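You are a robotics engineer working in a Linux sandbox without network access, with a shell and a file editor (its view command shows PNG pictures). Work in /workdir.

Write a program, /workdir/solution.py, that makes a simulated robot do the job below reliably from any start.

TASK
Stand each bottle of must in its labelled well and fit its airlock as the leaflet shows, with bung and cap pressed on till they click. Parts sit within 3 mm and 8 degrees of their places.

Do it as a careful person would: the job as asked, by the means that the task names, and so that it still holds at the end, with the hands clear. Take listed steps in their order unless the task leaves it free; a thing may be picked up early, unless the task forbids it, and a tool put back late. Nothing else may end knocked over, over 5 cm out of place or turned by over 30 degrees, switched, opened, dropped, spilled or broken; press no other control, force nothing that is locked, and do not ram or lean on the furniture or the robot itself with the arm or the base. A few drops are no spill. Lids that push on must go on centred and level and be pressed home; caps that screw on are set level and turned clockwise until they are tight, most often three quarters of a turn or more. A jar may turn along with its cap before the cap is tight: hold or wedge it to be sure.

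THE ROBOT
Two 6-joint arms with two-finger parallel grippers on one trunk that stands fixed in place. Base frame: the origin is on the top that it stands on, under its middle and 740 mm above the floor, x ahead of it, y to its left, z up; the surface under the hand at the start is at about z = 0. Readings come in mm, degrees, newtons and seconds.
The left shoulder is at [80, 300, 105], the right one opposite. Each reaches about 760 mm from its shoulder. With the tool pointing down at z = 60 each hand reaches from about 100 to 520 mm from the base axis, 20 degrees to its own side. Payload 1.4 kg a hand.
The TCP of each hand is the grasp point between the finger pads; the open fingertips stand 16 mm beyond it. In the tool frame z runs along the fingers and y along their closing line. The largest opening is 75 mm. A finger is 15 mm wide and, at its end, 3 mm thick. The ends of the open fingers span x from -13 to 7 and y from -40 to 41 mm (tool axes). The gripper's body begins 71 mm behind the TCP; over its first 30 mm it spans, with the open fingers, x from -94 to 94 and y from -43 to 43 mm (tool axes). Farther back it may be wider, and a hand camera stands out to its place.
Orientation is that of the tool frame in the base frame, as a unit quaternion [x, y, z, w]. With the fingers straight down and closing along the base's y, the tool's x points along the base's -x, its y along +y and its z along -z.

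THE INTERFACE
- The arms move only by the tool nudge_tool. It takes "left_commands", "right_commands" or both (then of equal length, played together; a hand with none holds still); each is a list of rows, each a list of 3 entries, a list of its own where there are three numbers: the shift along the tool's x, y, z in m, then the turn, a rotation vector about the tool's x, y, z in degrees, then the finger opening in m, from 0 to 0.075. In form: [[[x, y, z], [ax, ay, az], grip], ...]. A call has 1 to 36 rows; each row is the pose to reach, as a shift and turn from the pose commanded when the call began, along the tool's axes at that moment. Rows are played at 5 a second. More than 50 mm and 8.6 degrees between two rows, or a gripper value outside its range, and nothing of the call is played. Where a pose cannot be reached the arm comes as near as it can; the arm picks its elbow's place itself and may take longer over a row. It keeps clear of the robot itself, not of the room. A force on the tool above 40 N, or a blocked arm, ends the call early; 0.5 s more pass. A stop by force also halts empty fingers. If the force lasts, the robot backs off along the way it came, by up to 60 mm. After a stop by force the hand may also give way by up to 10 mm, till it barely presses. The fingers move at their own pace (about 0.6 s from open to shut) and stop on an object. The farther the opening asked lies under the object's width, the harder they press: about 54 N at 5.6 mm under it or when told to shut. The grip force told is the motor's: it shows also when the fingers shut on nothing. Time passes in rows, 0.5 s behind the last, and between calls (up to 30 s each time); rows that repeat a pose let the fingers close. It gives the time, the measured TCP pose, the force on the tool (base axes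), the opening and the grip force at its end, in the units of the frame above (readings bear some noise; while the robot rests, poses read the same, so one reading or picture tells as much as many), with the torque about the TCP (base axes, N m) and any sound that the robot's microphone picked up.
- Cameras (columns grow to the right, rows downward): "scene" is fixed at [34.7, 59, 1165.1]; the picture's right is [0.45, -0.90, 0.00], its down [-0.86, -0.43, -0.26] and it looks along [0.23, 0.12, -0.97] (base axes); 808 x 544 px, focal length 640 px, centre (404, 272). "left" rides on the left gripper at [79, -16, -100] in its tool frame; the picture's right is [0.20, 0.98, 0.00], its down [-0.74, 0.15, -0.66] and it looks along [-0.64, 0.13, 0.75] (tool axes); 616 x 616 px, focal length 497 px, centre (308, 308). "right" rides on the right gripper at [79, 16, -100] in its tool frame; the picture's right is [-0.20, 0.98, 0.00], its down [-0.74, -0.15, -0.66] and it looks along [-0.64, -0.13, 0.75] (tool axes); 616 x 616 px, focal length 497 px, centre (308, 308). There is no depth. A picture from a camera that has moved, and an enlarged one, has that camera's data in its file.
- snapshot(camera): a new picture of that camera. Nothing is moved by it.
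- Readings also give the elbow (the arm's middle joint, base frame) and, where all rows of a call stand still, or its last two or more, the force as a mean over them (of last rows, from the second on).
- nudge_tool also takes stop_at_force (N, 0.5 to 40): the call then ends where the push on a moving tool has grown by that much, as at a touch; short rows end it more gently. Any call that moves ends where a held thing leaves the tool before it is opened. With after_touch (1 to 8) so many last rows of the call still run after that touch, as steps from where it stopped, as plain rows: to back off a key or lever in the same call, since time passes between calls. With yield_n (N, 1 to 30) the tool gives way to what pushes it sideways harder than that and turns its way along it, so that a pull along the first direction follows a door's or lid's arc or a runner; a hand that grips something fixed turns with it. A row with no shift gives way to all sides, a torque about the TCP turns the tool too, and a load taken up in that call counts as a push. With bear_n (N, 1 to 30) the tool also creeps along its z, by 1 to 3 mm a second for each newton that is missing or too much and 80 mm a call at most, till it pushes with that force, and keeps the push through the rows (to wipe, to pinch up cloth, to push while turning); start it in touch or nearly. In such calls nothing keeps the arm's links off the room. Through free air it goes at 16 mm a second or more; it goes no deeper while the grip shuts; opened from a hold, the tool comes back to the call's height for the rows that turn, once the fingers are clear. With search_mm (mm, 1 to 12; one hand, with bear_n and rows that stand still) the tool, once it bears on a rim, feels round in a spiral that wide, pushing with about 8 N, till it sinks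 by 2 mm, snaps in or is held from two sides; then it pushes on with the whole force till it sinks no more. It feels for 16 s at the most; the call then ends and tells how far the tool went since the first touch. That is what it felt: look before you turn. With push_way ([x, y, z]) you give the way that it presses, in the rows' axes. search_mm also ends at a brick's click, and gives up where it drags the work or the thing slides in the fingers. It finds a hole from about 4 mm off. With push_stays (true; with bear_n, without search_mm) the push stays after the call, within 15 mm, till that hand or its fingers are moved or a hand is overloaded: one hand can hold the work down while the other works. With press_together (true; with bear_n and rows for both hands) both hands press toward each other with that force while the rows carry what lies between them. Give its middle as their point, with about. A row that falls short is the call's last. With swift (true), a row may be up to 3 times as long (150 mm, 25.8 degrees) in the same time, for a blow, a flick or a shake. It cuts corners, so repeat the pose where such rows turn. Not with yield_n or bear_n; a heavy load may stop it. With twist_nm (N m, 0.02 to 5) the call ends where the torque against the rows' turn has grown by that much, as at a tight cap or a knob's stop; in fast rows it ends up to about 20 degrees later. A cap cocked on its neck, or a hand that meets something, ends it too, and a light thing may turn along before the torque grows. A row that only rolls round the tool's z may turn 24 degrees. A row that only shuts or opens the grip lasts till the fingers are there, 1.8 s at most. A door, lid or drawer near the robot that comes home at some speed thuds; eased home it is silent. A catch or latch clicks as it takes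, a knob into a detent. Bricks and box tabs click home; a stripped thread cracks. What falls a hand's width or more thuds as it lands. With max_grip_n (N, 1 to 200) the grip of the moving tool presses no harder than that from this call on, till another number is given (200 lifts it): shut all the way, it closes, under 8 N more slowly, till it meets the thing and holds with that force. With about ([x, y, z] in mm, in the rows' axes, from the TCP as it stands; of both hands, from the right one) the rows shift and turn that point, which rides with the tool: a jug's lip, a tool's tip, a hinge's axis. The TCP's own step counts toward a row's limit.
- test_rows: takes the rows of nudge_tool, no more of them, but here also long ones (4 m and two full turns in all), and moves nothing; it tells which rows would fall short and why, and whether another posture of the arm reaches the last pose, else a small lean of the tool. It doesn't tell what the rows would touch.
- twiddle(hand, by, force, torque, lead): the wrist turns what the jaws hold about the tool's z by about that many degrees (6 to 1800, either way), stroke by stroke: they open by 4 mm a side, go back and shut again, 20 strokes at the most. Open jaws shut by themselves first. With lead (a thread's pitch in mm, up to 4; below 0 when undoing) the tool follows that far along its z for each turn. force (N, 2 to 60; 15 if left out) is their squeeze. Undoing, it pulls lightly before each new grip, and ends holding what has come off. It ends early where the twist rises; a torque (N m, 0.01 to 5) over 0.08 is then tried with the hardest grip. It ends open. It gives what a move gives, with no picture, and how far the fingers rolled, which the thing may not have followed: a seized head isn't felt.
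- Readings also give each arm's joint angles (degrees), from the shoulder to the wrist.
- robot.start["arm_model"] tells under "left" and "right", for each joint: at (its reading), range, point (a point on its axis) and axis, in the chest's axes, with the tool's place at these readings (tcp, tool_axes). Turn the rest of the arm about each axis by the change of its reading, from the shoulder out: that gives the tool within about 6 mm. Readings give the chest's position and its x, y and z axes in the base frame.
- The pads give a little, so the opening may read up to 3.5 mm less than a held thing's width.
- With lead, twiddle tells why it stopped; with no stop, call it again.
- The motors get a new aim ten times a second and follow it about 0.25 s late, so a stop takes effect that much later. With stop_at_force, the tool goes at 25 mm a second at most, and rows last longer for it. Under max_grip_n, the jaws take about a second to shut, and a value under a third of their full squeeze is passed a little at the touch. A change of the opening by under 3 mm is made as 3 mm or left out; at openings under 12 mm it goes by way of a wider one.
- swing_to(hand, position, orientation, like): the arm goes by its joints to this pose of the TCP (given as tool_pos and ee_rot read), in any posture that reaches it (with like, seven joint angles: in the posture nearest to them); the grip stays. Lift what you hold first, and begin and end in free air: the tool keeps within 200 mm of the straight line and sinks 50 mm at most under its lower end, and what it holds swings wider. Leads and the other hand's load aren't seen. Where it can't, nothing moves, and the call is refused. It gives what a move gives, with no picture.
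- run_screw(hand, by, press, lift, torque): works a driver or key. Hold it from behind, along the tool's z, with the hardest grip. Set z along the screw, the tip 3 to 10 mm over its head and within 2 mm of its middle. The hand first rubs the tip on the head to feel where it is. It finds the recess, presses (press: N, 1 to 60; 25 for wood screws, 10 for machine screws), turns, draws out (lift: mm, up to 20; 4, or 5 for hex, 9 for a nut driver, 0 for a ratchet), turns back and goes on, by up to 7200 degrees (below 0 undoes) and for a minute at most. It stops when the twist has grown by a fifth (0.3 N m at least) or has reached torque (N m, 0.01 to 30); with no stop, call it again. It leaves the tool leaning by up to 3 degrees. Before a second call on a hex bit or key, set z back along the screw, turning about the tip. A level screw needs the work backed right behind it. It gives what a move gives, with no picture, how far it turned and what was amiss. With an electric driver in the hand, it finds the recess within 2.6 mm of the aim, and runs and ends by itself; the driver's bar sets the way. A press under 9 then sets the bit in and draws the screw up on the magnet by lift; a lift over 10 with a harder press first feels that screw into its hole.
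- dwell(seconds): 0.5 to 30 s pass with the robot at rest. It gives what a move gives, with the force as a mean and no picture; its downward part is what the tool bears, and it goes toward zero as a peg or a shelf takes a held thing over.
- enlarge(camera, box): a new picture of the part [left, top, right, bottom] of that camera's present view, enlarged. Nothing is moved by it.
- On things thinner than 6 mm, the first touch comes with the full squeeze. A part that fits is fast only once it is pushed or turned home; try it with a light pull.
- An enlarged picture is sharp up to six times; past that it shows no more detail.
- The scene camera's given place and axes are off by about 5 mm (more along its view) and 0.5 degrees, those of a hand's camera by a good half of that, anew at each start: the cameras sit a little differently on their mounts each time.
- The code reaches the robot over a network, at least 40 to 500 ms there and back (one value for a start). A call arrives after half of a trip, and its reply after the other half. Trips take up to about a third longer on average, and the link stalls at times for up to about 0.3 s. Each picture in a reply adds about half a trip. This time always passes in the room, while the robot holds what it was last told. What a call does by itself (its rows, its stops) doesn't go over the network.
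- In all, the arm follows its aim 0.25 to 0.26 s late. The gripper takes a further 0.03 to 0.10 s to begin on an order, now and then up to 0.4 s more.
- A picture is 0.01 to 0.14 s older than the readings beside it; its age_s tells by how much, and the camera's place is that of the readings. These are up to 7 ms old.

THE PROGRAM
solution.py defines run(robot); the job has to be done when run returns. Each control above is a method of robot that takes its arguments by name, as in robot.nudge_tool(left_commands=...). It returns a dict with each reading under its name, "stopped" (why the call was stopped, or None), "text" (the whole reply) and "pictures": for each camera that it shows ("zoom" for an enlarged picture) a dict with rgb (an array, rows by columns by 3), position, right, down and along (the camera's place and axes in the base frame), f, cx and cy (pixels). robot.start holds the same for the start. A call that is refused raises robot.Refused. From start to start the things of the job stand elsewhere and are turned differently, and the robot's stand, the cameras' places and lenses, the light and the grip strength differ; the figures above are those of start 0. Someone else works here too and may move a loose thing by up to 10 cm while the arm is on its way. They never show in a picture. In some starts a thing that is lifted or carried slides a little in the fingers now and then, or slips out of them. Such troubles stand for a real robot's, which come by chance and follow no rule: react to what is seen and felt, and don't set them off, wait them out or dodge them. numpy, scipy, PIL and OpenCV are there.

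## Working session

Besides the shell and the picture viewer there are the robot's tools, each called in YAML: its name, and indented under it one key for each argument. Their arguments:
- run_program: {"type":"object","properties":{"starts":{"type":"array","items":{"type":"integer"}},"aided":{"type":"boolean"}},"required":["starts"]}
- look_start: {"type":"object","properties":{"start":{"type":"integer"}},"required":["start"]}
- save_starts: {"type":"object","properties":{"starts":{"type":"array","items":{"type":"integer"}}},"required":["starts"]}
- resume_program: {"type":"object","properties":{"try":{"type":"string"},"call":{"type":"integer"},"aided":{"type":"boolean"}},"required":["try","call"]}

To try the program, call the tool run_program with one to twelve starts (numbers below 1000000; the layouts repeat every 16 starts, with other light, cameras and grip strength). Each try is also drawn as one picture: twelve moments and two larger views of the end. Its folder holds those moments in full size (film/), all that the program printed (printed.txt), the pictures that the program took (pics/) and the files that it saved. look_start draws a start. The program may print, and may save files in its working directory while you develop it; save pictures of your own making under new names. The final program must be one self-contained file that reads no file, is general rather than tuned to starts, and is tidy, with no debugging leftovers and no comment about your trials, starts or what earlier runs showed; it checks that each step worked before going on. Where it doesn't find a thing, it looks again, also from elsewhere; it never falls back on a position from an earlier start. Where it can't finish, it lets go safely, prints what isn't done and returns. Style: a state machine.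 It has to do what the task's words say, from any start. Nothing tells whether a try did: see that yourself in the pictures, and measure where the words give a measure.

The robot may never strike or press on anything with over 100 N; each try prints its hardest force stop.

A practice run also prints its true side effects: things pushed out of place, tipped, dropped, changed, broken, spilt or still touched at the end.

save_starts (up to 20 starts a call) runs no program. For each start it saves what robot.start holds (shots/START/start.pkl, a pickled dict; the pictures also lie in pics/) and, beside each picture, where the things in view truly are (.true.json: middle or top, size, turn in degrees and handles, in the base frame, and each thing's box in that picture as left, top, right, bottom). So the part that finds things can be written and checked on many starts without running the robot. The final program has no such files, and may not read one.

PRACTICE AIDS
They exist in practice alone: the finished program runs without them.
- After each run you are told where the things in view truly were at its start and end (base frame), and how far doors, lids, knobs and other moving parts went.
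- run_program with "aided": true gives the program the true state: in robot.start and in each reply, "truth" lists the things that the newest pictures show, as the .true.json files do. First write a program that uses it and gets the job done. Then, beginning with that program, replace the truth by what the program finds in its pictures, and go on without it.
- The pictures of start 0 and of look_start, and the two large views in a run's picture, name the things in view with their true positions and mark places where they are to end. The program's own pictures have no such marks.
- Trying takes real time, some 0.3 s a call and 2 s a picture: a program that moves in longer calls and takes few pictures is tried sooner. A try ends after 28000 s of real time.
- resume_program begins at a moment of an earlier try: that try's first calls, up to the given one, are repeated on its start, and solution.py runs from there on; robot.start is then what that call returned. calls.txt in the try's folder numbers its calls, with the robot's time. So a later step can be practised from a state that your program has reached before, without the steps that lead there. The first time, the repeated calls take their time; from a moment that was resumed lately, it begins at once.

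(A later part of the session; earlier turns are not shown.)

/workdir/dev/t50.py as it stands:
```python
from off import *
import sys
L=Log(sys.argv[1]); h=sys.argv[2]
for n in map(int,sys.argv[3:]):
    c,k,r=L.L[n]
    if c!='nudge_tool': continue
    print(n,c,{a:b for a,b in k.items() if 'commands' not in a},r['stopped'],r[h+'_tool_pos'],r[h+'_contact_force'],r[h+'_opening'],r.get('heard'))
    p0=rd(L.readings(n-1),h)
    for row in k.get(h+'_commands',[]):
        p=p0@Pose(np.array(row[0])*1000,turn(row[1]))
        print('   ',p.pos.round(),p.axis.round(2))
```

```bash
cd /workdir && cat src/50_vision.py
```

```text
# ---------------------------------------------------------------------------------------------
# Finding things in pictures
# ---------------------------------------------------------------------------------------------

UPRIGHT = np.cos(np.radians(20))


def camera_pose(picture):
    u, _, vt = np.linalg.svd(np.array([picture["right"], picture["down"], picture["along"]], float).T)
    return Pose(np.array(picture["position"], float), u @ vt)


def optics(picture):
    """Focal length, centre and size."""
    return picture["f"], (picture["cx"] - 0.5, picture["cy"] - 0.5), picture["rgb"].shape[1::-1]


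def tone(rgb, reference):
    """Lightness, redness and yellowness against a reference colour."""
    logs = np.log((rgb + 10) / (reference + 10)).astype(np.float32)
    return logs @ np.array([[1 / 3, 1, 0], [1 / 3, -1, 1], [1 / 3, 0, -1]], np.float32)


class Lens:
    """A pinhole camera: its pose, focal length, centre and picture size."""

    def __init__(self, eye, focal, centre, size):
        self.eye, self.focal, self.centre, self.size = eye, focal, np.array(centre), np.array(size)

    def project(self, points):
        local = self.eye.local(points)
        return self.centre + self.focal * local[..., :2] / np.maximum(local[..., 2:], 1e-3)

    def scale(self, point):
        """Pixels for each mm at a point."""
        return self.focal / max(self.eye.local(point)[2], 1.0)

    def ground(self, pixel, height):
        """The point at this height that shows at a pixel."""
        ray = self.eye.rot @ np.append((pixel - self.centre) / self.focal, 1.0)
        return self.eye.pos + ray * (height - self.eye.pos[2]) / min(ray[2], -1e-3)

    def inside(self, pixels, margin=2):
        return ((pixels >= margin) & (pixels <= self.size - 1 - margin)).all(-1)


class View(Lens):
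    """A picture, with a mask of the parts of it that are hidden by something in front.
    doubt: how far (mm, degrees) a thing may lie from the place on the table at which it shows."""

    def __init__(self, picture, camera=None, told=None, joints=None):
        """told: the camera's pose as the readings have it; joints: the readings of the arm that carries it."""
        self.camera, self.told, self.joints = camera, told or camera_pose(picture), joints
        super().__init__(camera.corrected(self, camera.error) if camera else self.told, *optics(picture))
        self.rgb = cv2.GaussianBlur(picture["rgb"].astype(np.float32), (0, 0), 0.8)
        self.hidden = np.zeros(self.rgb.shape[:2], np.uint8)
        self.close = joints is not None
        self.doubt = np.array([10, 10, 8, 3, 3, 8] if self.close else [8, 8, 0.5, 0.3, 0.3, 8])
        self.maps, self.found = {}, []

    @contextmanager
    def masking(self):
        """What is hidden within this block shows again after it."""
        hidden = self.hidden.copy()
        try:
            yield
        finally:
            self.hidden = hidden

    def covers(self, points):
        """Which of the points are in the picture, and near enough to tell small things apart."""
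        return self.inside(self.project(points)) & (norm(points - self.eye.pos) < (640 if self.close else np.inf))

    def blur(self, point):
        """How well (mm) this view tells where on the table a thing at this point stands."""
        ray = self.eye.pos - point
        return norm([2.5, 2.0 / self.scale(point), 0.02 * norm(ray) * self.close]) / max(unit(ray)[2], 0.2)

    def lookup(self, image, pixels):
        spots = np.clip(pixels + 0.5, 0, self.size - 1).astype(int)
        return image[spots[..., 1], spots[..., 0]]

    def shows(self, pixels):
        return self.inside(pixels) & (self.lookup(self.hidden, pixels) == 0)

    def hide(self, hulls, margin=1.0):
        """Masks the convex hulls of these clouds of points, widened by margin (mm)."""
        for cloud in hulls:
            cloud = cloud[self.eye.local(cloud)[:, 2] > 15]
            if len(cloud) > 2:
                hull = cv2.convexHull(np.clip(self.project(cloud), -9999, 9999).round().astype(np.int32))
                cv2.fillConvexPoly(self.hidden, hull, 1)
                width = int(2 * margin * self.scale(cloud.mean(0)))
                cv2.polylines(self.hidden, [hull], True, 1, min(max(width, 1), 200))

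    def hide_balls(self, balls, margin):
        for ball in balls:
            if self.eye.local(ball[:3])[2] > 60:
                cv2.circle(self.hidden, self.project(ball[:3]).astype(int).tolist(),
                           int(1.1 * (ball[3] + margin) * self.scale(ball[:3])), 1, -1)

    def table_colour(self):
        for side in (400, 700):
            pixels = self.project(lattice(range(100, 560, 10), range(-side, side + 1, 10), [0]))
            pixels = pixels[self.shows(pixels)]
            if len(pixels) > 150:
                return np.median(self.lookup(self.rgb, pixels), 0)
        return np.median(self.rgb.reshape(-1, 3), 0)

    def likeness(self, colour):
        """How well each pixel matches a colour, from 0 to 1."""
        if not self.maps:
            self.maps["tone"] = cv2.split(tone(self.rgb, self.table_colour()))
        if colour not in self.maps:
            depths = [np.min([np.minimum(channel - low, high - channel) / np.float32(soft)
                              for channel, (low, high), soft in zip(self.maps["tone"], box, SOFTNESS)], 0)
                      for box in COLOURS[colour]]
            self.maps[colour] = np.clip(np.max(depths, 0) + 0.5, 0, 1)
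        return self.maps[colour]

    def ridges(self, pixels, normals, reach):
        """The contrast of the edges met from -reach to reach pixels along each normal, and where they lie."""
        steps = np.arange(-reach - 2.0, reach + 3.0)
        sideways = normals[:, ::-1] * [-1, 1]
        profile = 0.0
        for side in (-1.5, 1.5, 0.0):
            spots = ((pixels + side * sideways)[:, None] + normals[:, None] * steps[:, None]).astype(np.float32)
            profile = profile + cv2.remap(self.rgb, spots, None, cv2.INTER_LINEAR, borderMode=cv2.BORDER_REPLICATE) / 3
        slope = norm(profile[:, 2:] - profile[:, :-2]) / 2
        before, here, after = slope[:, :-2], slope[:, 1:-1], slope[:, 2:]
        contrast = here / (profile[:, 2:-2].mean(2) + 40) * ((here >= before) & (here > after))
        bend = np.minimum(before - 2 * here + after, -1e-6)
        return contrast * self.shows(spots[:, 2:-2]), steps[2:-2] + np.clip(0.5 * (before - after) / bend, -0.5, 0.5)

    def edges(self, pixels, normals, reach):
        """Offset along each normal to the best edge within about reach pixels, and its contrast."""
        contrast, offsets = self.ridges(pixels, normals, int(reach) + 2)
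        best = (np.sqrt(np.minimum(contrast, 0.2)) * np.exp(-0.5 * (offsets / reach) ** 2)).argmax(1)
        return offsets[np.arange(len(best)), best], contrast[np.arange(len(best)), best]


def rating(view, probes, origins, yaws, whole=True):
    """How well the colours fit a thing at each of these places; whole marks it down as far as it is out of sight."""
    if len(origins) * len(probes[0][0]) > 100000:
        parts = zip(np.array_split(origins, 8), np.array_split(yaws, 8))
        return np.concatenate([rating(view, probes, *part, whole) for part in parts])
    turns = about(2, yaws).swapaxes(1, 2)
    score, sight = 0.0, 1.0
    for points, colour, weight in probes:
        pixels = view.project(origins[:, None] + points @ turns)
        shown = view.shows(pixels)
        total = (view.lookup(view.likeness(colour), pixels) * shown).sum(1)
        score = score + weight * (total + (0.0 if weight > 0 else 0.5)) / (shown.sum(1) + 0.5)
        if weight > 0 and whole:
            sight = np.minimum(sight, shown.mean(1))
    return score * np.clip(2.5 * sight - 0.8, 0, 1)


def spaced(points, step):
    return points[(np.round(points[:, :2]) % step == 0).all(1)]


def scan(view, kind, origins, least=0.3, most=6):
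    """The best places among origins for a thing of this kind, as (score, pose)."""
    points, colour, _ = kind.probes[0]
    if kind.yaws:
        origins = spaced(origins, 6)
        middle = view.project(origins + points.mean(0)[2] * UP)
        width = int(0.4 * kind.shape.radius * view.scale(origins.mean(0))) + 1 if len(origins) else 1
        nearby = cv2.blur(view.likeness(colour) * (view.hidden == 0), (width, width))
        origins = origins[view.inside(middle) & (view.lookup(nearby, middle) > 0.15)]
        origins, yaws = np.repeat(origins, len(kind.yaws), 0), np.tile(kind.yaws, len(origins))
    else:
        yaws = heading((origins - view.eye.pos).T)
    for count in (3, 9):
        kept = rating(view, [(points[::max(1, len(points) // count)], colour, 1.0)], origins, yaws, False) > 0.25
        origins, yaws = origins[kept], yaws[kept]
    score = rating(view, kind.probes, origins, yaws)
    found = []
    while len(found) < most and len(score) and score.max() > least:
        best = score.argmax()
        found.append((score[best], Pose(origins[best], about(2, yaws[best]))))
        score[norm(origins - origins[best]) < 1.6 * kind.shape.radius] = 0.0
    return found


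@dataclass
class Fit:
    """A fitted pose; support is the share of its outline in sight that lies on edges."""
    pose: Pose
    support: float
    sight: float


def support(result):
    return result.support


def traced(view, shape, pose, step):
    """The outline of a shape in a view: its points, their pixels and the normals in the picture."""
    points, tangents = shape.outline(pose.local(view.eye.pos), step)
    pixels = view.project(pose.apply(points))
    along = unit(view.project(pose.apply(points + 0.1 * tangents)) - pixels)
    return pose.apply(points), pixels, along[:, ::-1] * [1, -1]


class Trace:
    """The part of a shape's outline that is in sight, and how it moves across its normals (pixels)
    for each mm and degree that the shape moves."""

    def __init__(self, view, shape, pose, spacing):
        self.pose, self.centre = pose, pose.along(shape.pivot)
        self.scale = view.scale(self.centre)
        points, pixels, normals = traced(view, shape, pose, max(spacing / self.scale, shape.radius / 25))
        shown = view.shows(pixels)
        self.sight, self.count = shown.mean(), shown.sum()
        points, self.pixels, self.normals = points[shown], pixels[shown], normals[shown]
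        outward = ((self.pixels - view.centre) * self.normals).sum(1, keepdims=True)
        pull = np.hstack([view.focal * self.normals, -outward]) / view.eye.local(points)[:, 2:] @ view.eye.rot.T
        self.slopes = np.hstack([pull, np.radians(np.cross(points - self.centre, pull))])

    def since(self, start):
        return np.concatenate([self.centre - (start @ self.pose.inverse()).apply(self.centre),
                               turn_vector(self.pose.rot @ start.rot.T)])

    def moved(self, change):
        return self.pose.turned(turn(change[3:]), self.centre).shifted(change[:3])


def fit(view, shape, pose, doubt, reaches=(3.0, 2.0, 1.2, 0.8, 0.5, 0.4), prior=None):
    """Pulls a shape's outline onto the edges. doubt: how far it may lie (mm, degrees) from prior."""
    prior, stiffness = prior or pose, np.diag(1 / np.square(doubt))
    for reach in reaches:
        trace = Trace(view, shape, pose, 2.5)
        if trace.count < 12:
            return Fit(pose, 0.0, trace.sight)
        width = max(reach * trace.scale, 2.0)
        offsets, contrast = view.edges(trace.pixels, trace.normals, width)
        change, noise, slopes = np.zeros(6), width / 4, trace.slopes
        for _ in range(5):
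            miss = offsets - slopes @ change
            weights = np.clip(contrast / 0.03, 0, 1) ** 2 / (1 + (miss / noise) ** 2) / (3 * noise) ** 2
            change = np.linalg.solve(slopes.T * weights @ slopes + stiffness,
                                     slopes.T @ (weights * offsets) - stiffness @ trace.since(prior))
        pose = trace.moved(change)
    met = abs(offsets - slopes @ change) < max(1.0, 0.2 * trace.scale)
    return Fit(pose, np.mean(met & (contrast > 0.015)), trace.sight)


def anneal(view, shape, pose, doubt):
    """The pose within doubt whose outline meets most edges, found by a cooling swarm of guesses."""
    trace = Trace(view, shape, pose, 6.0)
    if trace.count < 12:
        return pose
    random = np.random.default_rng(0)
    doubt, slopes = np.array(doubt, np.float32), trace.slopes.astype(np.float32)
    scatter = np.sqrt(np.square(slopes * doubt).sum(1).mean())
    reach = int(min(3 * scatter + 3, 120))
    contrast, _ = view.ridges(trace.pixels, trace.normals, reach)
    strength = np.clip((contrast - 0.008) / 0.04, 0, 1).astype(np.float32) ** 0.7
    rows = np.arange(trace.count) * strength.shape[1] + reach
    swarm = random.standard_normal((4000, 6), np.float32) * doubt
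    for blur in np.geomspace(max(scatter / 4, 1.5), max(0.15 * trace.scale, 0.8), 6):
        near = np.arange(-int(2.5 * blur), int(2.5 * blur) + 1)
        soft = np.exp(grey_dilation(np.log(strength + 1e-4), structure=-0.5 * (near[None] / blur) ** 2))
        score = soft.ravel()[rows + np.clip(np.rint(swarm @ slopes.T), -reach, reach).astype(int)].mean(1)
        score -= 0.006 * np.square(swarm / doubt).sum(1)
        elite = swarm[np.argsort(-score)[:60]]
        spread = np.linalg.cholesky(np.linalg.inv(slopes.T @ slopes / trace.count * 8 / blur ** 2 + np.diag(4 / doubt ** 2)))
        swarm = np.vstack([elite, np.repeat(elite, 20, 0) + random.standard_normal((1200, 6)) @ spread.T]).astype(np.float32)
    return trace.moved(elite[0].astype(float))


@dataclass(eq=False)
class Thing:
    """blur: how well (mm) its place is known; overhead: whether the scene camera has made it out;
    stray: whether it may have fallen, so that it could be in any pose."""
    name: str
    pose: Pose
    quality: float = 1.0
    blur: float = 0.0
    overhead: bool = False
    stray: bool = False

    @property
    def shape(self):
        return KINDS[self.name].shape

    @property
    def middle(self):
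        return self.pose.along(self.shape.top / 2)

    @property
    def lying(self):
        return self.pose.axis[2] < UPRIGHT

    @property
    def upside_down(self):
        return self.pose.axis[2] < -0.5

    def hulls(self):
        return [self.pose.apply(cloud) for cloud in self.shape.hulls()]


def quality(thing):
    return thing.quality


def reversed_ends(shape, pose):
    """The pose in which a piece's body lies as it does now, but the other way round."""
    return pose @ Pose((76.4 if shape is CUP else shape.top) * UP, about(0, 180.0))


def look_alikes(shape, pose):
    """The pose of a thing and, if it is lying, that with its ends exchanged."""
    return [pose] if pose.axis[2] > UPRIGHT else [pose, reversed_ends(shape, pose)]


def judged(view, kind, place):
    """The thing at a place that a scan found, rated by its colours, its edges and the table round it."""
    pose = place @ kind.rest
    quality = rating(view, kind.probes, place.pos[None], np.array([heading(place.rot[:, 0])]))[0]
    if quality > 0.2:
        result = max((fit(view, kind.shape, guess, view.doubt) for guess in look_alikes(kind.shape, pose)), key=support)
        ground = view.project(pose.along(kind.shape.top / 2) * [1, 1, 0] + arc(kind.shape.radius + 22, 0, count=24))
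        table = view.lookup(view.likeness("table"), ground)[view.shows(ground)]
        quality *= min(0.2 + result.support, 1.0) * min(0.3 + 2.5 * table.sum() / (len(table) + 1), 1.0)
        quality *= 0.6 + 0.4 * len(table) / len(ground)
        pose = result.pose
    return Thing(kind.name, pose, quality)


def detect(view, kinds, origins, least=0.3):
    """The things of these kinds in a view, best first. Each hides its pixels from those that follow."""
    options = [(judged(view, kind, place), kind, place) for kind in kinds for _, place in scan(view, kind, origins)]
    things = []
    with view.masking():
        for thing, kind, place in sorted(options, key=lambda option: -option[0].quality):
            if things and thing.quality > least / 2:
                thing = judged(view, kind, place)
            if thing.quality > least:
                things.append(thing)
                view.hide(thing.hulls(), 1.5)
    return things


def find_leaflet(views):
    """The leaflet, from all views together: white and not the table on its face, and not white round it."""
    places = lattice(range(545, 790, 15), range(-510, 620, 15), range(-110, -69, 5))
    origins, turns = places * [1, 1, 0], about(2, places[:, 2])
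    totals = np.zeros((2, 3, len(places)))
    for view in views:
        for total, (points, colour, _) in zip(totals, KINDS["leaflet"].probes):
            pixels = view.project(origins[:, None] + points @ turns.swapaxes(1, 2))
            shown = view.shows(pixels)
            total += [shown.sum(1)] + [(view.lookup(view.likeness(name), pixels) * shown).sum(1) for name in (colour, "table")]
        view.maps.clear()
    (count, white, table), (count_round, white_round, _) = totals
    score = (white - table) / (count + 10) - (white_round + 2) / (count_round + 5)
    best = score.argmax()
    return Thing("leaflet", Pose(origins[best], turns[best])) if score[best] > 0.1 else None


def likely_shifts(view, shape, pose, spread, count):
    """The shifts across the line of sight, up to spread (mm), that lay most of an outline on edges."""
    scale = view.scale(pose.along(shape.pivot))
    _, pixels, normals = traced(view, shape, pose, max(5 / scale, shape.radius / 20))
    step = spread * scale / 12
    shifts = lattice(np.arange(-12, 13), np.arange(-12, 13), [0])[:, :2] * step
    soft = cv2.GaussianBlur(view.rgb, (0, 0), 0.5 * step)
    spots = pixels + shifts[:, None]
    inner, outer = (view.lookup(soft, spots + way * max(step, 1.5) * normals) for way in (-1, 1))
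    shown = view.shows(spots)
    contrast = np.minimum(norm(inner - outer) / ((inner + outer).mean(-1) / 2 + 40), 0.3) ** 0.5
    score = (contrast * shown).sum(1) / (shown.sum(1) + 0.1 * len(pixels) + 1)
    score *= 1 - 0.15 * (norm(shifts) / (spread * scale)) ** 2
    for _ in range(count):
        shift = shifts[score.argmax()]
        score[norm(shifts - shift) < 4 * step] = 0.0
        yield view.eye.rot[:, :2] @ shift / scale


def locate(view, shape, pose, spread, lean=2.0):
    """Fits a shape that lies within about spread (mm) and lean (degrees) of pose."""
    local = min(spread / 2, 0.12 * shape.radius + 1)
    starts = [pose]
    if spread > 2 * local:
        starts += [pose.shifted(shift) for shift in likely_shifts(view, shape, pose, spread, 4)]
    results = []
    for start in starts:
        for share in (1.0, 0.5):
            start = anneal(view, shape, start, share * np.repeat([local, lean], 3))
        results.append(fit(view, shape, start, np.repeat([spread, lean], 3), (1.0, 0.7, 0.5, 0.4, 0.3), pose))
    return max(results, key=lambda result: result.support * min(result.sight / 0.2, 1.0)
               - 0.03 * (norm(result.pose.along(shape.pivot) - pose.along(shape.pivot)) / spread) ** 2)


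def track(view, shape, pose, spread=4.0, lean=1.5):
    """Fits a shape that should lie close to pose, but may have slid."""
    near, far = (locate(view, shape, pose, scale * spread, scale * lean) for scale in (1, 3))
    return far if far.support > near.support + 0.06 else near


def silhouette_match(view, name, pose):
    """How well a piece's silhouette can be laid on its colour by a small shift along the table, and that pose."""
    shape = KINDS[name].shape
    middle = pose.along(shape.top / 2)
    centre, step = view.project(middle), 1.5 * view.scale(middle)
    inside = np.zeros((61, 61), np.uint8)
    for cloud in shape.hulls():
        corners = np.round((view.project(pose.apply(cloud)) - centre) / step + 30).astype(np.int32)
        cv2.fillConvexPoly(inside, cv2.convexHull(corners), 1)
    ring = cv2.dilate(inside, np.ones((7, 7), np.uint8)) - inside
    pixels = centre + step * np.stack(np.meshgrid(*[np.arange(-45, 46)] * 2), -1)
    seen = np.where(view.shows(pixels), view.lookup(view.likeness(BODY_COLOURS[name]), pixels), 0.4)
    scores = cv2.matchTemplate(np.float32(seen), np.float32(inside / inside.sum() - ring / ring.sum()), cv2.TM_CCORR)
    _, score, _, best = cv2.minMaxLoc(scores)
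    return score, pose.shifted(view.ground(centre + step * (np.array(best) - 15), middle[2]) - middle)


def tumbled(view, name, place):
    """A piece near a place of the table, in whatever pose it has come to rest."""
    shape = KINDS[name].shape

    def fitted(guess):
        result = locate(view, shape, guess, 3.0, 7.0)
        propped = 0.35 < abs(result.pose.axis[2]) < 0.94
        match, _ = silhouette_match(view, name, result.pose)
        merit = (1 + match) / 2 * (0.2 + 0.8 * result.support) * min(result.sight / 0.8, 1.0)
        return Thing(name, result.pose, merit - 0.04 * propped, stray=True)

    guesses = [silhouette_match(view, name, resting(shape, axis).shifted(place * [1, 1, 0])) for axis in TUMBLES]
    things = [fitted(pose) for _, pose in guesses[:2] + sorted(guesses[2:], key=lambda guess: -guess[0])[:10]]
    things += [fitted(reversed_ends(shape, thing.pose)) for thing in sorted(things, key=quality)[-3:]]
    return max(things, key=quality)


def detect_strays(view, name):
    """The pieces of this name that lie anyhow, found from the patches of their colour."""
    shape, things = KINDS[name].shape, []
    coloured = (view.likeness(BODY_COLOURS[name]) > 0.5) & (view.hidden == 0)
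    _, _, sizes, centres = cv2.connectedComponentsWithStats(coloured.astype(np.uint8))
    for area, centre in zip(sizes[1:, cv2.CC_STAT_AREA], centres[1:]):
        place = view.ground(centre, shape.radius)
        share = area / view.scale(place) ** 2 / (2 * shape.radius * shape.top)
        if 0.3 < share < 4.0 and view.covers(place) and 0 < place[0] < 760:
            things.append(tumbled(view, name, place))
    return [thing for thing in things if thing.quality > 0.4]


def could_hold(view, pose, flavour):
    """Whether the colour of the must in the bottle at pose fits this flavour about as well as any."""
    foot, yaw = pose.along(90) - 90 * UP, heading(pose.pos - view.eye.pos)
    fits = {name: rating(view, KINDS[name].probes[1:2], foot[None], np.array([yaw]), False)[0] for name in FLAVOURS}
    return fits[flavour] > max(fits.values()) - 0.1


def read_labels(view, holder):
    """The wells by flavour, as far as the dots on their labels show."""
    eye = holder.local(view.eye.pos) - 18 * UP
    side, wells = np.sign(eye[1]), {}
    for well in WELLS:
        dot, paper = (view.project(holder.apply(points)) for points in label(well, side))
        if abs(eye[1]) - 48 < 0.25 * norm(eye) or not view.shows(dot).all() or view.shows(paper).mean() < 0.4:
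            continue
        shade = tone(*(np.median(view.lookup(view.rgb, pixels[view.shows(pixels)]), 0) for pixels in (dot, paper)))
        for flavour, box in DOTS.items():
            if shade[0] < -0.15 and all(low < value < high for value, (low, high) in zip(shade[1:], box)):
                if flavour in wells:
                    return {}
                wells[flavour] = well
    return wells
```

```bash
cd /workdir && cat src/70_plan.py; cat dev/t60.py; cat dev/t61.py | head -40
```

```text
# ---------------------------------------------------------------------------------------------
# Finding room for the arms
# ---------------------------------------------------------------------------------------------

REST = np.array([0.0, -30.0, 85.0, -10.0, 84.0, 6.0])
MAST = beads([0, 0, 20, 55], [-60, 0, 700, 40], 14)
ARMS_APART = 34.0
TRANSIT_GAPS = ((28.0, 0.2), (18.0, 0.08), (10.0, 0.02))
TALLEST, FRONT = 155.0, 550.0


def base_balls(hand):
    return beads([*arm_root(hand)[:2], 25, 42], [*arm_root(hand), 48], 3)


def keep_out(hand):
    """The space round an arm's base into which the robot does not let a hand."""
    x, y, _ = arm_root(hand)
    return np.vstack([beads([x, y, 25, 68], [x, y, 115, 68], 3), beads([x, y - 75, 10, 60], [x, y + 75, 10, 60], 2)])


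def arm_balls(hand, q, every=1):
    """The balls of an arm and its open hand; every thins the hand's out."""
    return np.column_stack(body_balls(hand, q, hand_balls(hand, WIDE_OPEN)[::every]))


def balls_of(shape, pose):
    """A row of balls that covers a turned shape."""
    if shape is BOTTLE:
        balls = np.vstack([beads([0, 0, 22, 36], [0, 0, 80, 34], 3), [[0, 0, 128, 20]]])
    else:
        end = min(shape.top / 2, 0.8 * shape.radius)
        balls = beads([0, 0, end, 1.1 * shape.radius], [0, 0, shape.top - end, 1.1 * shape.radius], 3)
    return np.hstack([pose.apply(balls[:, :3]), balls[:, 3:]])


class Room:
    """The obstacles for one arm: things, the table, the walls, the mast and the other arm."""

    def __init__(self, arm, things, other_balls, sides, wary):
        """wary: things may stand where the map has none, so the hand stays high and short of the leaflet."""
        self.arm, self.hand, self.sides, self.wary = arm, arm.hand, sides, wary
        self.balls = np.vstack([other_balls, MAST, keep_out(OTHER[arm.hand])])
        self.moving = np.arange(len(self.balls)) < len(other_balls)
        self.blocks = [thing for thing in things if isinstance(thing.shape, Block)]
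        posts = [[0.0, 0.0, 50.0, 40.0]]
        for thing in things:
            if thing.shape is RACK:
                posts += [[*thing.pose.apply([x, 0, 0])[:2], 13, 30] for x in (-70, 0, 70)]
            elif thing in self.blocks:
                continue
            elif thing.lying:
                posts += [[x, y, r, z + r] for x, y, z, r in balls_of(thing.shape, thing.pose)]
            elif thing.shape is BOTTLE:
                posts += [[*thing.middle[:2], r, thing.pose.pos[2] + top] for r, top in ((30, 102), (17, 142))]
            else:
                posts.append([*thing.middle[:2], thing.shape.radius, thing.pose.pos[2] + thing.shape.top])
        self.posts = np.array(posts, float)

    def distances(self, centres, margin=4.0):
        """From each point to each obstacle other than the table; margin widens the other arm."""
        x, y, z = (centres[..., k, None].astype(np.float32) for k in range(3))
        px, py, radius, top = self.posts.T.astype(np.float32)
        out, up = np.hypot(x - px, y - py) - radius, z - top
        found = [np.where(np.minimum(out, up) > 0, np.hypot(out, up), np.maximum(out, up))]
        bx, by, bz, radius = (self.balls + np.outer(self.moving, [0, 0, 0, margin])).T.astype(np.float32)
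        found.append((np.sqrt((x - bx) ** 2 + (y - by) ** 2 + (z - bz) ** 2) - radius).min(-1, keepdims=True))
        for thing in self.blocks:
            local = thing.pose.local(centres)
            over = abs(local) - thing.shape.size * [0.5, 0.5, 1.0]
            distance = norm(np.maximum(over, 0)) + np.minimum(over.max(-1), 0)
            if thing.shape is EASEL:
                foot, top = easel_face([0], (0, 1))
                distance = np.maximum(distance, (local - foot) @ np.cross([1, 0, 0], unit(top - foot)))
            found.append(distance[..., None])
        return np.concatenate(found + [np.minimum(self.sides[1] - y, y - self.sides[0])], -1, dtype=np.float32)

    def gaps(self, q, tool_balls, low=False):
        """The gaps between an arm with joint angles (..., 6) and each obstacle, the table and itself.
        low lets fingers and load near the table."""
        centres, radii = body_balls(self.hand, q, tool_balls)
        count, upper = len(tool_balls), slice(len(tool_balls), len(tool_balls) + 5)
        floor = centres[..., 2] - radii + 4
        if low:
            floor[..., :FINGER_BALLS] += 22 * (tool_balls[:FINGER_BALLS, 2] > -25)
        if self.wary:
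            floor[..., :count] = np.minimum(floor - TALLEST, FRONT - centres[..., 0] - radii)[..., :count]
        base = keep_out(self.hand)
        own = np.concatenate([np.broadcast_to(base[:, :3], centres.shape[:-2] + (len(base), 3)), centres[..., upper, :]], -2)
        apart = norm(centres[..., :count, None, :] - own[..., None, :, :]) - radii[:count, None]
        apart = (apart - np.concatenate([base[:, 3], radii[upper]])).min((-1, -2))
        around = (self.distances(centres, ARMS_APART) - radii[:, None].astype(np.float32)).min(-2)
        return np.concatenate([around, np.stack([floor.min(-1), apart], -1)], -1)

    def gap(self, q, tool_balls, low=False):
        return self.gaps(q, tool_balls, low).min(-1)

    def lets_press(self, tool, force):
        """Whether the robot lets the soft arm aim as far beyond a tool pose as it takes to press with this force."""
        q = self.arm.solve(tool)
        aim = self.arm.as_read(q) - self.arm.give(q, force * UP)
        return joint_room(aim) > 0 and self.gaps(aim, hand_balls(self.hand, 35.0))[-1] > -8

    def open_to(self, eyes, points):
        """Whether the points (..., 3) are in plain sight of the eyes (..., 3)."""
        return np.all([self.distances(points + share * (eyes - points)).min(-1) > 0
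                       for share in np.linspace(0.06, 0.9, 9)], 0)


def between(start, goal, step=3.0):
    return np.linspace(start, goal, int(abs(goal - start).max() / step) + 2)


def route(room, start, goal, tool_balls, upright, widest, widening):
    """Joint corners from start to goal through free air (a lazily checked road map), or None.
    upright: a direction in tool axes that has to keep pointing up, or None.
    The gap that it keeps grows from those at its ends by widening for each mm, up to widest.
    Where the map has an end inside an obstacle, that excuses only what is near there."""
    hand, random = room.hand, np.random.default_rng(int(widest))
    ends = [forward(hand, q) for q in (start, goal)]
    end_gaps = [np.clip(gaps - 20, gaps.min(), max(gaps.min(), 3.0)) for gaps in room.gaps(np.array([start, goal]), tool_balls)]
    least_offset = min(room.arm.wrist_room(np.array([start, goal])).min() - 3, 40.0)

    def free(q):
        pos, rot = links(hand, q)[3]
        wanted = np.min([np.minimum(gaps - 3 + widening * norm(pos - end.pos)[:, None], widest)
                         for end, gaps in zip(ends, end_gaps)], 0)
        fine = (room.gaps(q, tool_balls) > wanted).all(1) & (room.arm.wrist_room(q) > least_offset)
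        return fine if upright is None else fine & ((rot @ upright)[:, 2] > np.cos(np.radians(14)))

    count = 500
    bearing, far = random.uniform(-110, 110, count), random.uniform(170, 520, count)
    spots = arm_root(hand) + (level(bearing) * far).T + UP * random.uniform(60, 330, (count, 1))
    if upright is None:
        turns = tool_rot(bearing + random.normal(0, 15, count), random.uniform(25, 90, count))
    else:
        turns = tool_rot(bearing + random.normal(0, 20, count), np.degrees(np.arctan2(-upright[0], -upright[2])))
    nodes = [inverse(hand, spots, turns)]
    for end in ends:
        inward = unit((arm_root(hand) - end.pos) * [1, 1, 0])
        moves = lattice((-40, 0, 40, 90), [0], (30, 60, 100, 150, 200))
        nodes.insert(0, inverse(hand, end.pos + moves[:, :1] * inward + moves * UP, np.tile(end.rot, (len(moves), 1, 1))))
    nodes = np.vstack(nodes)
    nodes = nodes[room.arm.usable(nodes)]
    nodes = np.vstack([start, goal, nodes[free(nodes)][:160]])
    lengths = norm((nodes[:, None] - nodes) * [1.5, 1.2, 1, 0.6, 0.5, 0.3]) + 8
    checked = set()
    for _ in range(600):
        total, previous = dijkstra(lengths, indices=1, return_predecessors=True)
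        if np.isinf(total[0]):
            return None
        path = [0]
        while path[-1] != 1:
            path.append(previous[path[-1]])
        for a, b in zip(path, path[1:]):
            if (a, b) not in checked and not free(between(nodes[a], nodes[b])).all():
                lengths[a, b] = lengths[b, a] = 0.0
                break
            checked.add((a, b))
        else:
            return nodes[path]
    return None


def timed(corners, speed):
    """Rows along the corners that ease in and out at each; speed is in degrees a row."""
    rows = []
    for start, goal in zip(corners, corners[1:]):
        count = int(1.3 * (abs(goal - start) * [1.2, 1.2, 1.2, 0.8, 0.7, 0.7]).max() / speed) + 2
        share = np.arange(1, count + 1) / count
        rows += list(start + (share - 0.6 * np.sin(2 * np.pi * share) / (2 * np.pi))[:, None] * (goal - start))
    return np.array(rows)


def viewpoints(room, camera, points, rises, facing=None, weights=None):
    """Joint angles from which a hand's camera sees most of the points, best first, each with its rating.
    rises: the range of the camera's elevation; facing: the normal of the face on which the points lie;
    weights: what each point counts, where they lie too far apart for one view."""
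    random, count = np.random.default_rng(1), 12000
    bearing = random.uniform(-180, 180, count) if facing is None else heading(facing) + random.uniform(-75, 75, count)
    rot = tool_rot(bearing + 180, 90 - random.uniform(*rises, count)) @ about(2, random.uniform(-180, 180, count))
    away, far = -rot[:, :, 2], random.uniform(260, 450, count)
    rot = rot @ about(1, random.uniform(12, 28, count))
    shares = np.full(len(points), 1 / len(points)) if weights is None else weights / weights.sum()
    eyes = far[:, None] * away + (points.mean(0) if weights is None else random.choice(points, count, p=shares))
    tcp = eyes - rot @ camera.mount.pos
    q = inverse(room.hand, tcp, rot)
    fine = np.flatnonzero(room.arm.usable(q, 6.0) & (tcp[:, 2] > room.wary * (TALLEST + 45)))[:500]
    fine = fine[room.gap(q[fine], hand_balls(room.hand, WIDE_OPEN)) > 35]
    q, eyes, rot = q[fine], eyes[fine], rot[fine]
    lens = camera.lens(Pose(np.zeros(3)))
    pixels = lens.project((points - eyes[:, None]) @ rot + camera.mount.pos)
    seen = lens.inside(pixels, 30) & (pixels[..., 1] < lens.project(FINGERTIP)[1] - 20) & (norm(points - eyes[:, None]) < 560)
    seen[seen] = room.open_to(np.broadcast_to(eyes[:, None], seen.shape + (3,))[seen],
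                              np.broadcast_to(points, seen.shape + (3,))[seen])
    squareness = 1.0 if facing is None else np.clip(away[fine] @ facing / 0.55, 0, 1)
    ratings = seen @ shares * squareness * (1 - far[fine] / 3000 - (abs(q[:, 5]) + abs(q[:, 4] - 90)) / 1500)
    return [(ratings[k], q[k]) for k in np.argsort(-ratings)]


from off import *
import sys
L=Log(sys.argv[1]); h=sys.argv[2]
for n in range(int(sys.argv[3]),int(sys.argv[4])):
    c,k,r=L.L.get(n,(0,0,{}))
    if 'left_tool_pos' in r: print(n,c[:5],[a[0] for a in k if 'comm' in a],len(k.get(h+'_commands',[])),r[h+'_tool_pos'],np.delete(r[h+'_joint angles'],2),r[h+'_contact_force'],r[h+'_opening'],r[h+'_grasp_force'],(r['stopped'] or '')[:60],r.get('heard') or '')
from t57 import *
import sys
run,n,name,fl,step=sys.argv[1],int(sys.argv[2]),sys.argv[3],sys.argv[4],int(sys.argv[5])
job,L=job_at(run,n); W=job.world; P=job.planner; show(W)
f=lambda d:' '.join('%s%d:%.0f'%(k[0][0],k[1],s.cost) for k,s in sorted(d.items()))
t=W.likeliest(name)[0]; picks=P.picks(t); print('picks',f(picks))
se=P.seatings(fl,step); print('seat',f(se))


t0=time.time(); m=P.choose([fl],step); print(m and (m.pick.hand,m.pick.tilt,m.cost,m.flavour,m.goal.pos,m.goal.axis),time.time()-t0)
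```

```bash
cd /workdir && export OMP_NUM_THREADS=1 OPENBLAS_NUM_THREADS=1; grep -E "PRINT|MOVE|STATE" runs/050_start89/dev.txt | cut -c1-200 | head -50; cat dev/trace.py | head -60; cat dev/x6.py
```

```text
[2] STATE prepare t=0
[12] STATE survey t=20
[36] STATE explore t=41
[79] STATE calibrate t=120
[80] STATE choose t=152
[90] STATE read_wells t=152
[100] STATE choose t=185
[110]   MOVE quince [459.  63.  71.] left tilt 35 cost 0.0+0.1 -> quince [330. 170.  10.]
[110] STATE fetch t=185
[126] PRINT Setback in fetch: the left arm was stopped: stopped in row 6 (left hand): the held thing left the tool; the commanded pose is now the measured one
[126] STATE back_off t=224
[129] STATE choose t=231
[139]   MOVE quince [463.  62.  71.] left tilt 35 cost 3.5+0.1 -> quince [330. 170.  10.]
[139] STATE fetch t=231
[154] STATE carry t=270
[157] STATE insert t=283
[167] STATE centre t=297
[173] STATE release t=306
[176] STATE verify t=310
[178] STATE choose t=317
[188]   MOVE grape [183. 319.  71.] right tilt 77 cost 0.9+6.0 -> grape [301.  78.  10.]
[188] STATE fetch t=317
[208] PRINT Setback in fetch: the right arm was stopped: stopped in row 5 (right hand): the arm was blocked; the commanded pose is now the measured one
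[208] STATE lift_clear t=361
[210] PRINT Setback in lift_clear: the right arm was stopped: stopped in row 4 (right hand): the arm was blocked; the commanded pose is now the measured one
[210] STATE lift_clear t=364
[212] PRINT Setback in lift_clear: the right arm was stopped: stopped in row 4 (right hand): the arm was blocked; the commanded pose is now the measured one
[212] STATE lift_clear t=366
[214] PRINT Setback in lift_clear: the right arm was stopped: stopped in row 4 (right hand): the arm was blocked; the commanded pose is now the measured one
[214] STATE lift_clear t=369
[216] PRINT Setback in lift_clear: the right arm was stopped: stopped in row 4 (right hand): the arm was blocked; the commanded pose is now the measured one
[216] STATE lift_clear t=372
[218] PRINT Setback in lift_clear: the right arm was stopped: stopped in row 4 (right hand): the arm was blocked; the commanded pose is now the measured one
[218] STATE lift_clear t=374
[220] PRINT Setback in lift_clear: the right arm was stopped: stopped in row 4 (right hand): the arm was blocked; the commanded pose is now the measured one
[220] STATE lift_clear t=377
[222] PRINT Setback in lift_clear: the right arm was stopped: stopped in row 4 (right hand): the arm was blocked; the commanded pose is now the measured one
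[222] STATE lift_clear t=380
[224] PRINT Setback in lift_clear: the right arm was stopped: stopped in row 4 (right hand): the arm was blocked; the commanded pose is now the measured one
[224] STATE lift_clear t=382
[226] PRINT Setback in lift_clear: the right arm was stopped: stopped in row 4 (right hand): the arm was blocked; the commanded pose is now the measured one
[226] STATE lift_clear t=385
[228] PRINT Setback in lift_clear: the right arm was stopped: stopped in row 4 (right hand): the arm was blocked; the commanded pose is now the measured one
[228] STATE lift_clear t=388
[230] PRINT Setback in lift_clear: the right arm was stopped: stopped in row 4 (right hand): the arm was blocked; the commanded pose is now the measured one
[230] STATE lift_clear t=391
[232] PRINT Setback in lift_clear: the right arm was stopped: stopped in row 4 (right hand): the arm was blocked; the commanded pose is now the measured one
[232] STATE lift_clear t=393
[234] PRINT Setback in lift_clear: the right arm was stopped: stopped in row 4 (right hand): the arm was blocked; the commanded pose is now the measured one
[234] STATE lift_clear t=396
# ---- development tracing ----
import os, functools
NM={'bottle holder':'holder','airlock holder':'rack','leaflet':'leaflet','rubber bung':'bung','airlock cup':'cup','airlock bell':'bell','airlock cap':'cap','plum must bottle':'plum','grape must bottle':'grape','quince must bottle':'quince'}
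def print(*a): builtins.print(*a); say('PRINT',*a)
_last=[None,None]; _depth=[0]; JOB=[None]
def shape_name(s):
    for n in ('BOTTLE','BUNG','CUP','BELL','CAP','HOLDER'):
        if s is globals()[n]: return n
    return '~'+shape_name(s.solid)
def _drawn(f):
    def g(view,shape,pose,*a,**k):
        _depth[0]+=1
        try: r=f(view,shape,pose,*a,**k)
        finally: _depth[0]-=1
        if _depth[0]==0:
            if _last[0] is not view.rgb: _last[:]=view.rgb,np.clip(view.rgb[...,::-1]*1.2,0,255).astype(np.uint8)
            im=_last[1]; px=traced(view,shape,r.pose,max(9/view.scale(r.pose.pos),.3))[1]
            for p in px[view.shows(px)]: cv2.circle(im,tuple(np.round(p*8).astype(int).tolist()),9,(0,255,0),-1,cv2.LINE_AA,3)
            o=im[::-1,::-1].copy(); cv2.putText(o,'s%.2f'%r.support,(5,50),0,.7,(0,255,255),2); os.makedirs('fit',exist_ok=True); cv2.imwrite('fit/%04d.jpg'%_N[0],o)
            c=shape.pivot
            say('    fit',shape_name(shape),'s%.2f v%.2f'%(r.support,r.sight),'at',r.pose.along(c).round(1),'lean',np.degrees(r.pose.axis[:2]).round(1),'moved %.1f %.1f'%(norm(r.pose.along(c)-pose.along(c)),angle_between(r.pose.axis,pose.axis)))
        return r
    return g
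locate=_drawn(locate); track=_drawn(track)
def _after(cls,name,note):
    f=getattr(cls,name)
    @functools.wraps(f)
    def g(self,*a,**k):
        r=f(self,*a,**k); note(self,r,*a,**k); return r
    setattr(cls,name,g)
def _state(name):
    f=getattr(Job,name)
    @functools.wraps(f)
    def g(self):
        JOB[0]=self; say('STATE',name,'t=%.0f'%self.link.readings['time_s'])
        if name=='choose': snap(self)
        if name=='calibrate' and DUMP: dump_views(self)
        if name==STOP_AT[0] and STOP_AT[1](self): return None
        return f(self)
    setattr(Job,name,g)
def _enc(o):
    if isinstance(o,Pose): return ('P',o.pos,o.rot)
    if isinstance(o,Thing): return ('T',o.name,_enc(o.pose),o.quality,o.blur,o.overhead,o.stray)
    return {k:_enc(v) for k,v in o.items()} if isinstance(o,dict) else [_enc(v) for v in o] if isinstance(o,(list,tuple)) else o
def _dec(o):
    if isinstance(o,tuple): return Pose(*o[1:]) if o[0]=='P' else Thing(o[1],_dec(o[2]),*o[3:])
    return {k:_dec(v) for k,v in o.items()} if isinstance(o,dict) else [_dec(v) for v in o] if isinstance(o,list) else o
def snap(job):
    os.makedirs('state',exist_ok=True)
    H={s:[{k:v for k,v in vars(o).items() if k not in('link','arm','camera')} for o in (h,h.arm,h.camera)] for s,h in job.hands.items()}
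    pickle.dump(_enc([H,vars(job.world),job.hand.side,job.scene.error]),open('state/%04d.pkl'%_N[0],'wb'))
def restore(job,path):
    H,W,side,err=_dec(pickle.load(open(path,'rb')))
    for s,h in job.hands.items():
        for o,d in zip((h,h.arm,h.camera),H[s]): vars(o).update(d)
        h.camera.error=h.arm.zero
    vars(job.world).update(W); job.hand=job.hands[side]; job.scene.error=err
def dump_views(job):
    V=[dict(src='scene' if not v.close else v.camera.arm.hand,told=_enc(v.told),joints=v.joints,rgb=v.rgb.astype(np.float16),hidden=np.packbits(v.hidden>0),optics=(v.focal,v.centre,v.size)) for v in job.views]
    pickle.dump(V,open('views.pkl','wb'))
DUMP=True
```

```bash
cd /workdir && export OMP_NUM_THREADS=1 OPENBLAS_NUM_THREADS=1; python3 dev/t60.py 050_start89 right 196 214 | cut -c1-220; python3 dev/t50.py 050_start89 right 208 209 210| cut -c1-200 | head -40; python3 dev/t61.py 050_start89 178 grape grape 0 | cut -c1-400 | tail -5; cat dev/x6.py; sed -n 60,200p dev/trace.py
```

```text
197 nudge ['r'] 8 [172.9, 325.1, 160.5] [ 72.5  37.4  82.3 -18.4  57.8 -12.7] [-1.1, -4.3, -0.6] 51.1 0.1  
198 nudge ['r'] 5 [172.5, 325.3, 161.1] [ 72.5  37.4  82.3 -18.8  57.6 -12.7] [0.0, -1.2, -0.8] 51.1 0.1  
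199 nudge ['r'] 5 [172.4, 326.1, 158.2] [ 72.5  37.8  82.3 -19.1  57.3 -12.7] [-0.3, -2.5, 0.3] 51.1 0.0  
200 nudge ['r'] 5 [172.5, 326.1, 158.2] [ 72.5  37.8  82.3 -19.1  57.3 -12.7] [-0.7, -3.2, 0.0] 51.1 0.0  
202 nudge ['r'] 5 [172.0, 326.6, 160.1] [ 72.4  37.9  82.3 -19.6  57.  -12.7] [-0.8, -1.8, 0.0] 51.1 0.1  
203 nudge ['r'] 5 [172.0, 326.2, 159.8] [ 72.4  37.9  82.3 -19.4  56.9 -12.7] [-0.8, -2.6, 0.1] 51.1 0.1  
205 nudge ['r'] 2 [171.5, 326.3, 159.8] [ 72.5  37.9  82.2 -19.4  57.  -12.7] [0.0, -1.9, 0.3] 32.0 53.4  
206 nudge ['r'] 4 [171.5, 326.4, 159.8] [ 72.5  37.9  82.2 -19.4  57.  -12.7] [0.5, -1.9, 0.0] 32.0 53.0  
207 nudge ['r'] 5 [171.8, 326.4, 160.2] [ 72.4  37.8  82.2 -19.4  57.  -12.7] [-0.1, -0.8, 0.2] 32.0 53.0 stopped in row 5 (right hand): the arm was blocked; the comm 
208 swing [] 0 [172.5, 326.5, 161.4] [ 72.4  37.8  82.1 -19.4  57.  -12.9] [0.0, 0.8, -3.2] 32.0 52.8  
209 nudge ['r'] 4 [172.3, 326.3, 160.4] [ 72.4  37.8  82.2 -19.4  57.  -12.7] [-0.8, -1.7, -0.9] 32.0 52.9 stopped in row 4 (right hand): the arm was blocked; the comm 
210 swing [] 0 [173.0, 326.6, 161.5] [ 72.4  37.8  82.1 -19.4  57.  -12.9] [-0.1, 0.9, -4.5] 32.0 52.7  
211 nudge ['r'] 4 [173.0, 326.2, 160.3] [ 72.3  37.8  82.2 -19.4  57.  -12.7] [-1.0, -2.1, 0.3] 32.0 52.7 stopped in row 4 (right hand): the arm was blocked; the comm 
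212 swing [] 0 [173.4, 326.4, 161.6] [ 72.3  37.8  82.1 -19.3  57.  -12.9] [-0.1, 0.0, -4.1] 32.0 52.6  
213 nudge ['r'] 4 [172.9, 326.3, 160.2] [ 72.3  37.8  82.2 -19.4  56.9 -12.7] [-0.4, -2.2, 0.4] 32.0 53.0 stopped in row 4 (right hand): the arm was blocked; the comm 
209 nudge_tool {} stopped in row 4 (right hand): the arm was blocked; the commanded pose is now the measured one [172.3, 326.3, 160.4] [-0.8, -1.7, -0.9] 32.0 None
    [173. 327. 163.] [-0.27  0.95 -0.15]
    [173. 327. 163.] [-0.27  0.95 -0.15]
    [173. 327. 163.] [-0.27  0.95 -0.15]
    [173. 327. 163.] [-0.27  0.95 -0.15]
   holder(301,78,19)0.84 rack(442,-320,4)0.96 plum(432,436,71)0.44 grape(182,319,71)0.52 bung(141,-7,14)0.94 bung(376,303,14)0.91 bung(279,404,14)0.88 cup(389,-152,32)0.86 cup(630,-255,32)0.84 cup(452,-104,32)0.83 bell(350,-218,16)0.95 bell(437,-14,16)0.95 bell(372,-470,16)0.95 cap(258,-302,12)0.95 cap(259,-215,12)0.95 cap(189,-297,12)0.95 []
picks r56:11 r63:2 r70:1 r77:1 r84:1 r91:1
seat l14:4 l21:1 l28:0 l35:0 l42:1 l49:2 l56:4 l63:6 l70:6 l77:6 l84:8 l91:10 r21:5 r28:0 r35:0 r42:1 r49:2 r56:4 r63:6 r70:6 r77:6 r84:6 r91:8
('right', np.int64(77), np.float64(6.946060993398389), 'grape', array([301.19,  78.21,  10.  ]), array([0., 0., 1.])) 1.1445355415344238
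DUMP=True
    pickle.dump(V,open('views.pkl','wb'))
for _n in ('prepare','survey','explore','calibrate','search','read_wells','choose','fetch','carry','insert','centre','press','release','verify','lay_down','lift_clear','back_off','finish','look_again','give_up'):
    if hasattr(Job,_n): _state(_n)
def _map(W): return ' '.join('%s%s(%d,%d)%.2f'%(t.name,'~'*int(t.lying),*t.middle[:2],t.quality) for t in [W.holder]+W.others if t)
_prev=[[]]
def _reviewed(W,r,view):
    now=[t for t in [W.holder]+W.others if t]; old=_prev[0]
    new=[t for t in now if not any(n==t.name and norm(m-t.middle)<8 for n,m in old)]; gone=[(n,m) for n,m in old if not any(n==t.name and norm(m-t.middle)<8 for t in now)]
    say('  map +',' '.join('%s%s(%d,%d)%.2f'%(t.name,'~'*int(t.lying),*t.middle[:2],t.quality) for t in new),'-',' '.join('%s(%d,%d)'%(n,*m[:2]) for n,m in gone),'missing',W.missing())
    _prev[0]=[(t.name,t.middle) for t in now]
    im=np.clip(view.rgb[...,::-1],0,255).astype(np.uint8).copy(); im[view.hidden>0]=im[view.hidden>0]//4*3
    for t in now:
        p=view.project(t.middle).astype(int)
        if abs(p).max()<5000: cv2.putText(im,'%s%.1f'%(t.name[:3],t.quality),(int(p[0]),int(p[1])),0,.8,(0,255,0),2)
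    os.makedirs('map',exist_ok=True); cv2.imwrite('map/%04d.jpg'%_N[0],im,[1,70])
_after(World,'review',_reviewed)
_adj=adjust
def adjust(cams,views):
    _adj(cams,views); say('  ADJUST',JOB[0].world.leaflet and JOB[0].world.leaflet.pose.pos,*[c.error.round(1) for c in cams],[len(v.found) for v in views])
_after(Planner,'choose',lambda s,m,*a: say('  MOVE',None if m is None else '%s %s %s tilt %d cost %.1f+%.1f -> %s %s'%(m.thing.name,m.thing.middle.round(),m.pick.hand,m.pick.tilt,m.pick.cost,m.put.cost,m.flavour,m.goal.pos.round())))
_after(Hand,'measure',lambda s,r,*a,**k: say('  measure',r,'opening',s.arm.opening))
_after(Hand,'shut',lambda s,r,*a: say('  shut',s.arm.opening,s.arm.reading('grasp_force'),'lever',s.arm.lever))
_after(Hand,'push',lambda s,r,site,F: say('  push',F,s.arm.reading('contact_force'),s.arm.opening))
_after(Hand,'inspect',lambda s,r,name,site: say('  INSPECT',name,site.miss(r[0],PIECES[name].shown.above)[0],site.beside(r[0])[:2] if name in FLAVOURS else '','ang %.1f'%angle_between(r[0].axis,site.pose.axis),r[1]))
_after(Site,'beside',lambda s,r,*a: say('  beside',r))
_after(Arm,'trim',lambda s,r,point,goal,*a: say('    trim',(s.pose.apply(point)-goal).round(1)))
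_after(HandCamera,'calibrate',lambda s,r: say('  calib',s.support,s.mount.pos))
_after(World,'read_wells',lambda s,r,*a: say('  wells',s.wells))
_after(Arm,'stroke',lambda s,r,q,way,F: say('  stroke',F,s.reading('contact_force'),s.opening))
_after(Hand,'find',lambda s,r,t: say('  FOUND',t.name,(r.along(t.shape.pivot)-t.pose.along(t.shape.pivot)).round(1),'lean',np.degrees(r.axis[:2]).round(1),'blur %.1f'%t.blur))
_sp=World.spot
def _spot(W,view):
    _depth[0]+=1
    try: _sp(W,view)
    finally: _depth[0]-=1
World.spot=_spot
_fo=could_hold
def could_hold(view,pose,fl):
    yaw=np.array([heading(pose.pos-view.eye.pos)]); foot=pose.along(90)-90*UP
    say('  flavour',fl,[[round(float(rating(view,KINDS[f].probes[k:k+1],foot[None],yaw,False)[0]),2) for f in FLAVOURS] for k in (1,0)]); return _fo(view,pose,fl)
RESUME=None; DUMP=False; STOP_AT=(None,None)
def new_job(robot):
    if 'scene' not in robot.start.get('pictures',{}): robot.start.setdefault('pictures',{})['scene']=robot.snapshot(camera='scene')['pictures']['scene']
    return Job(robot)
def run(robot):
    job=new_job(robot)
    try:
        if RESUME:
            restore(job,'/workdir/runs/'+RESUME+'.pkl'); job.prepare=job.choose
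        job.run()
    except Exception:
        import traceback; say(traceback.format_exc()); raise
    finally: save_log(robot)
```

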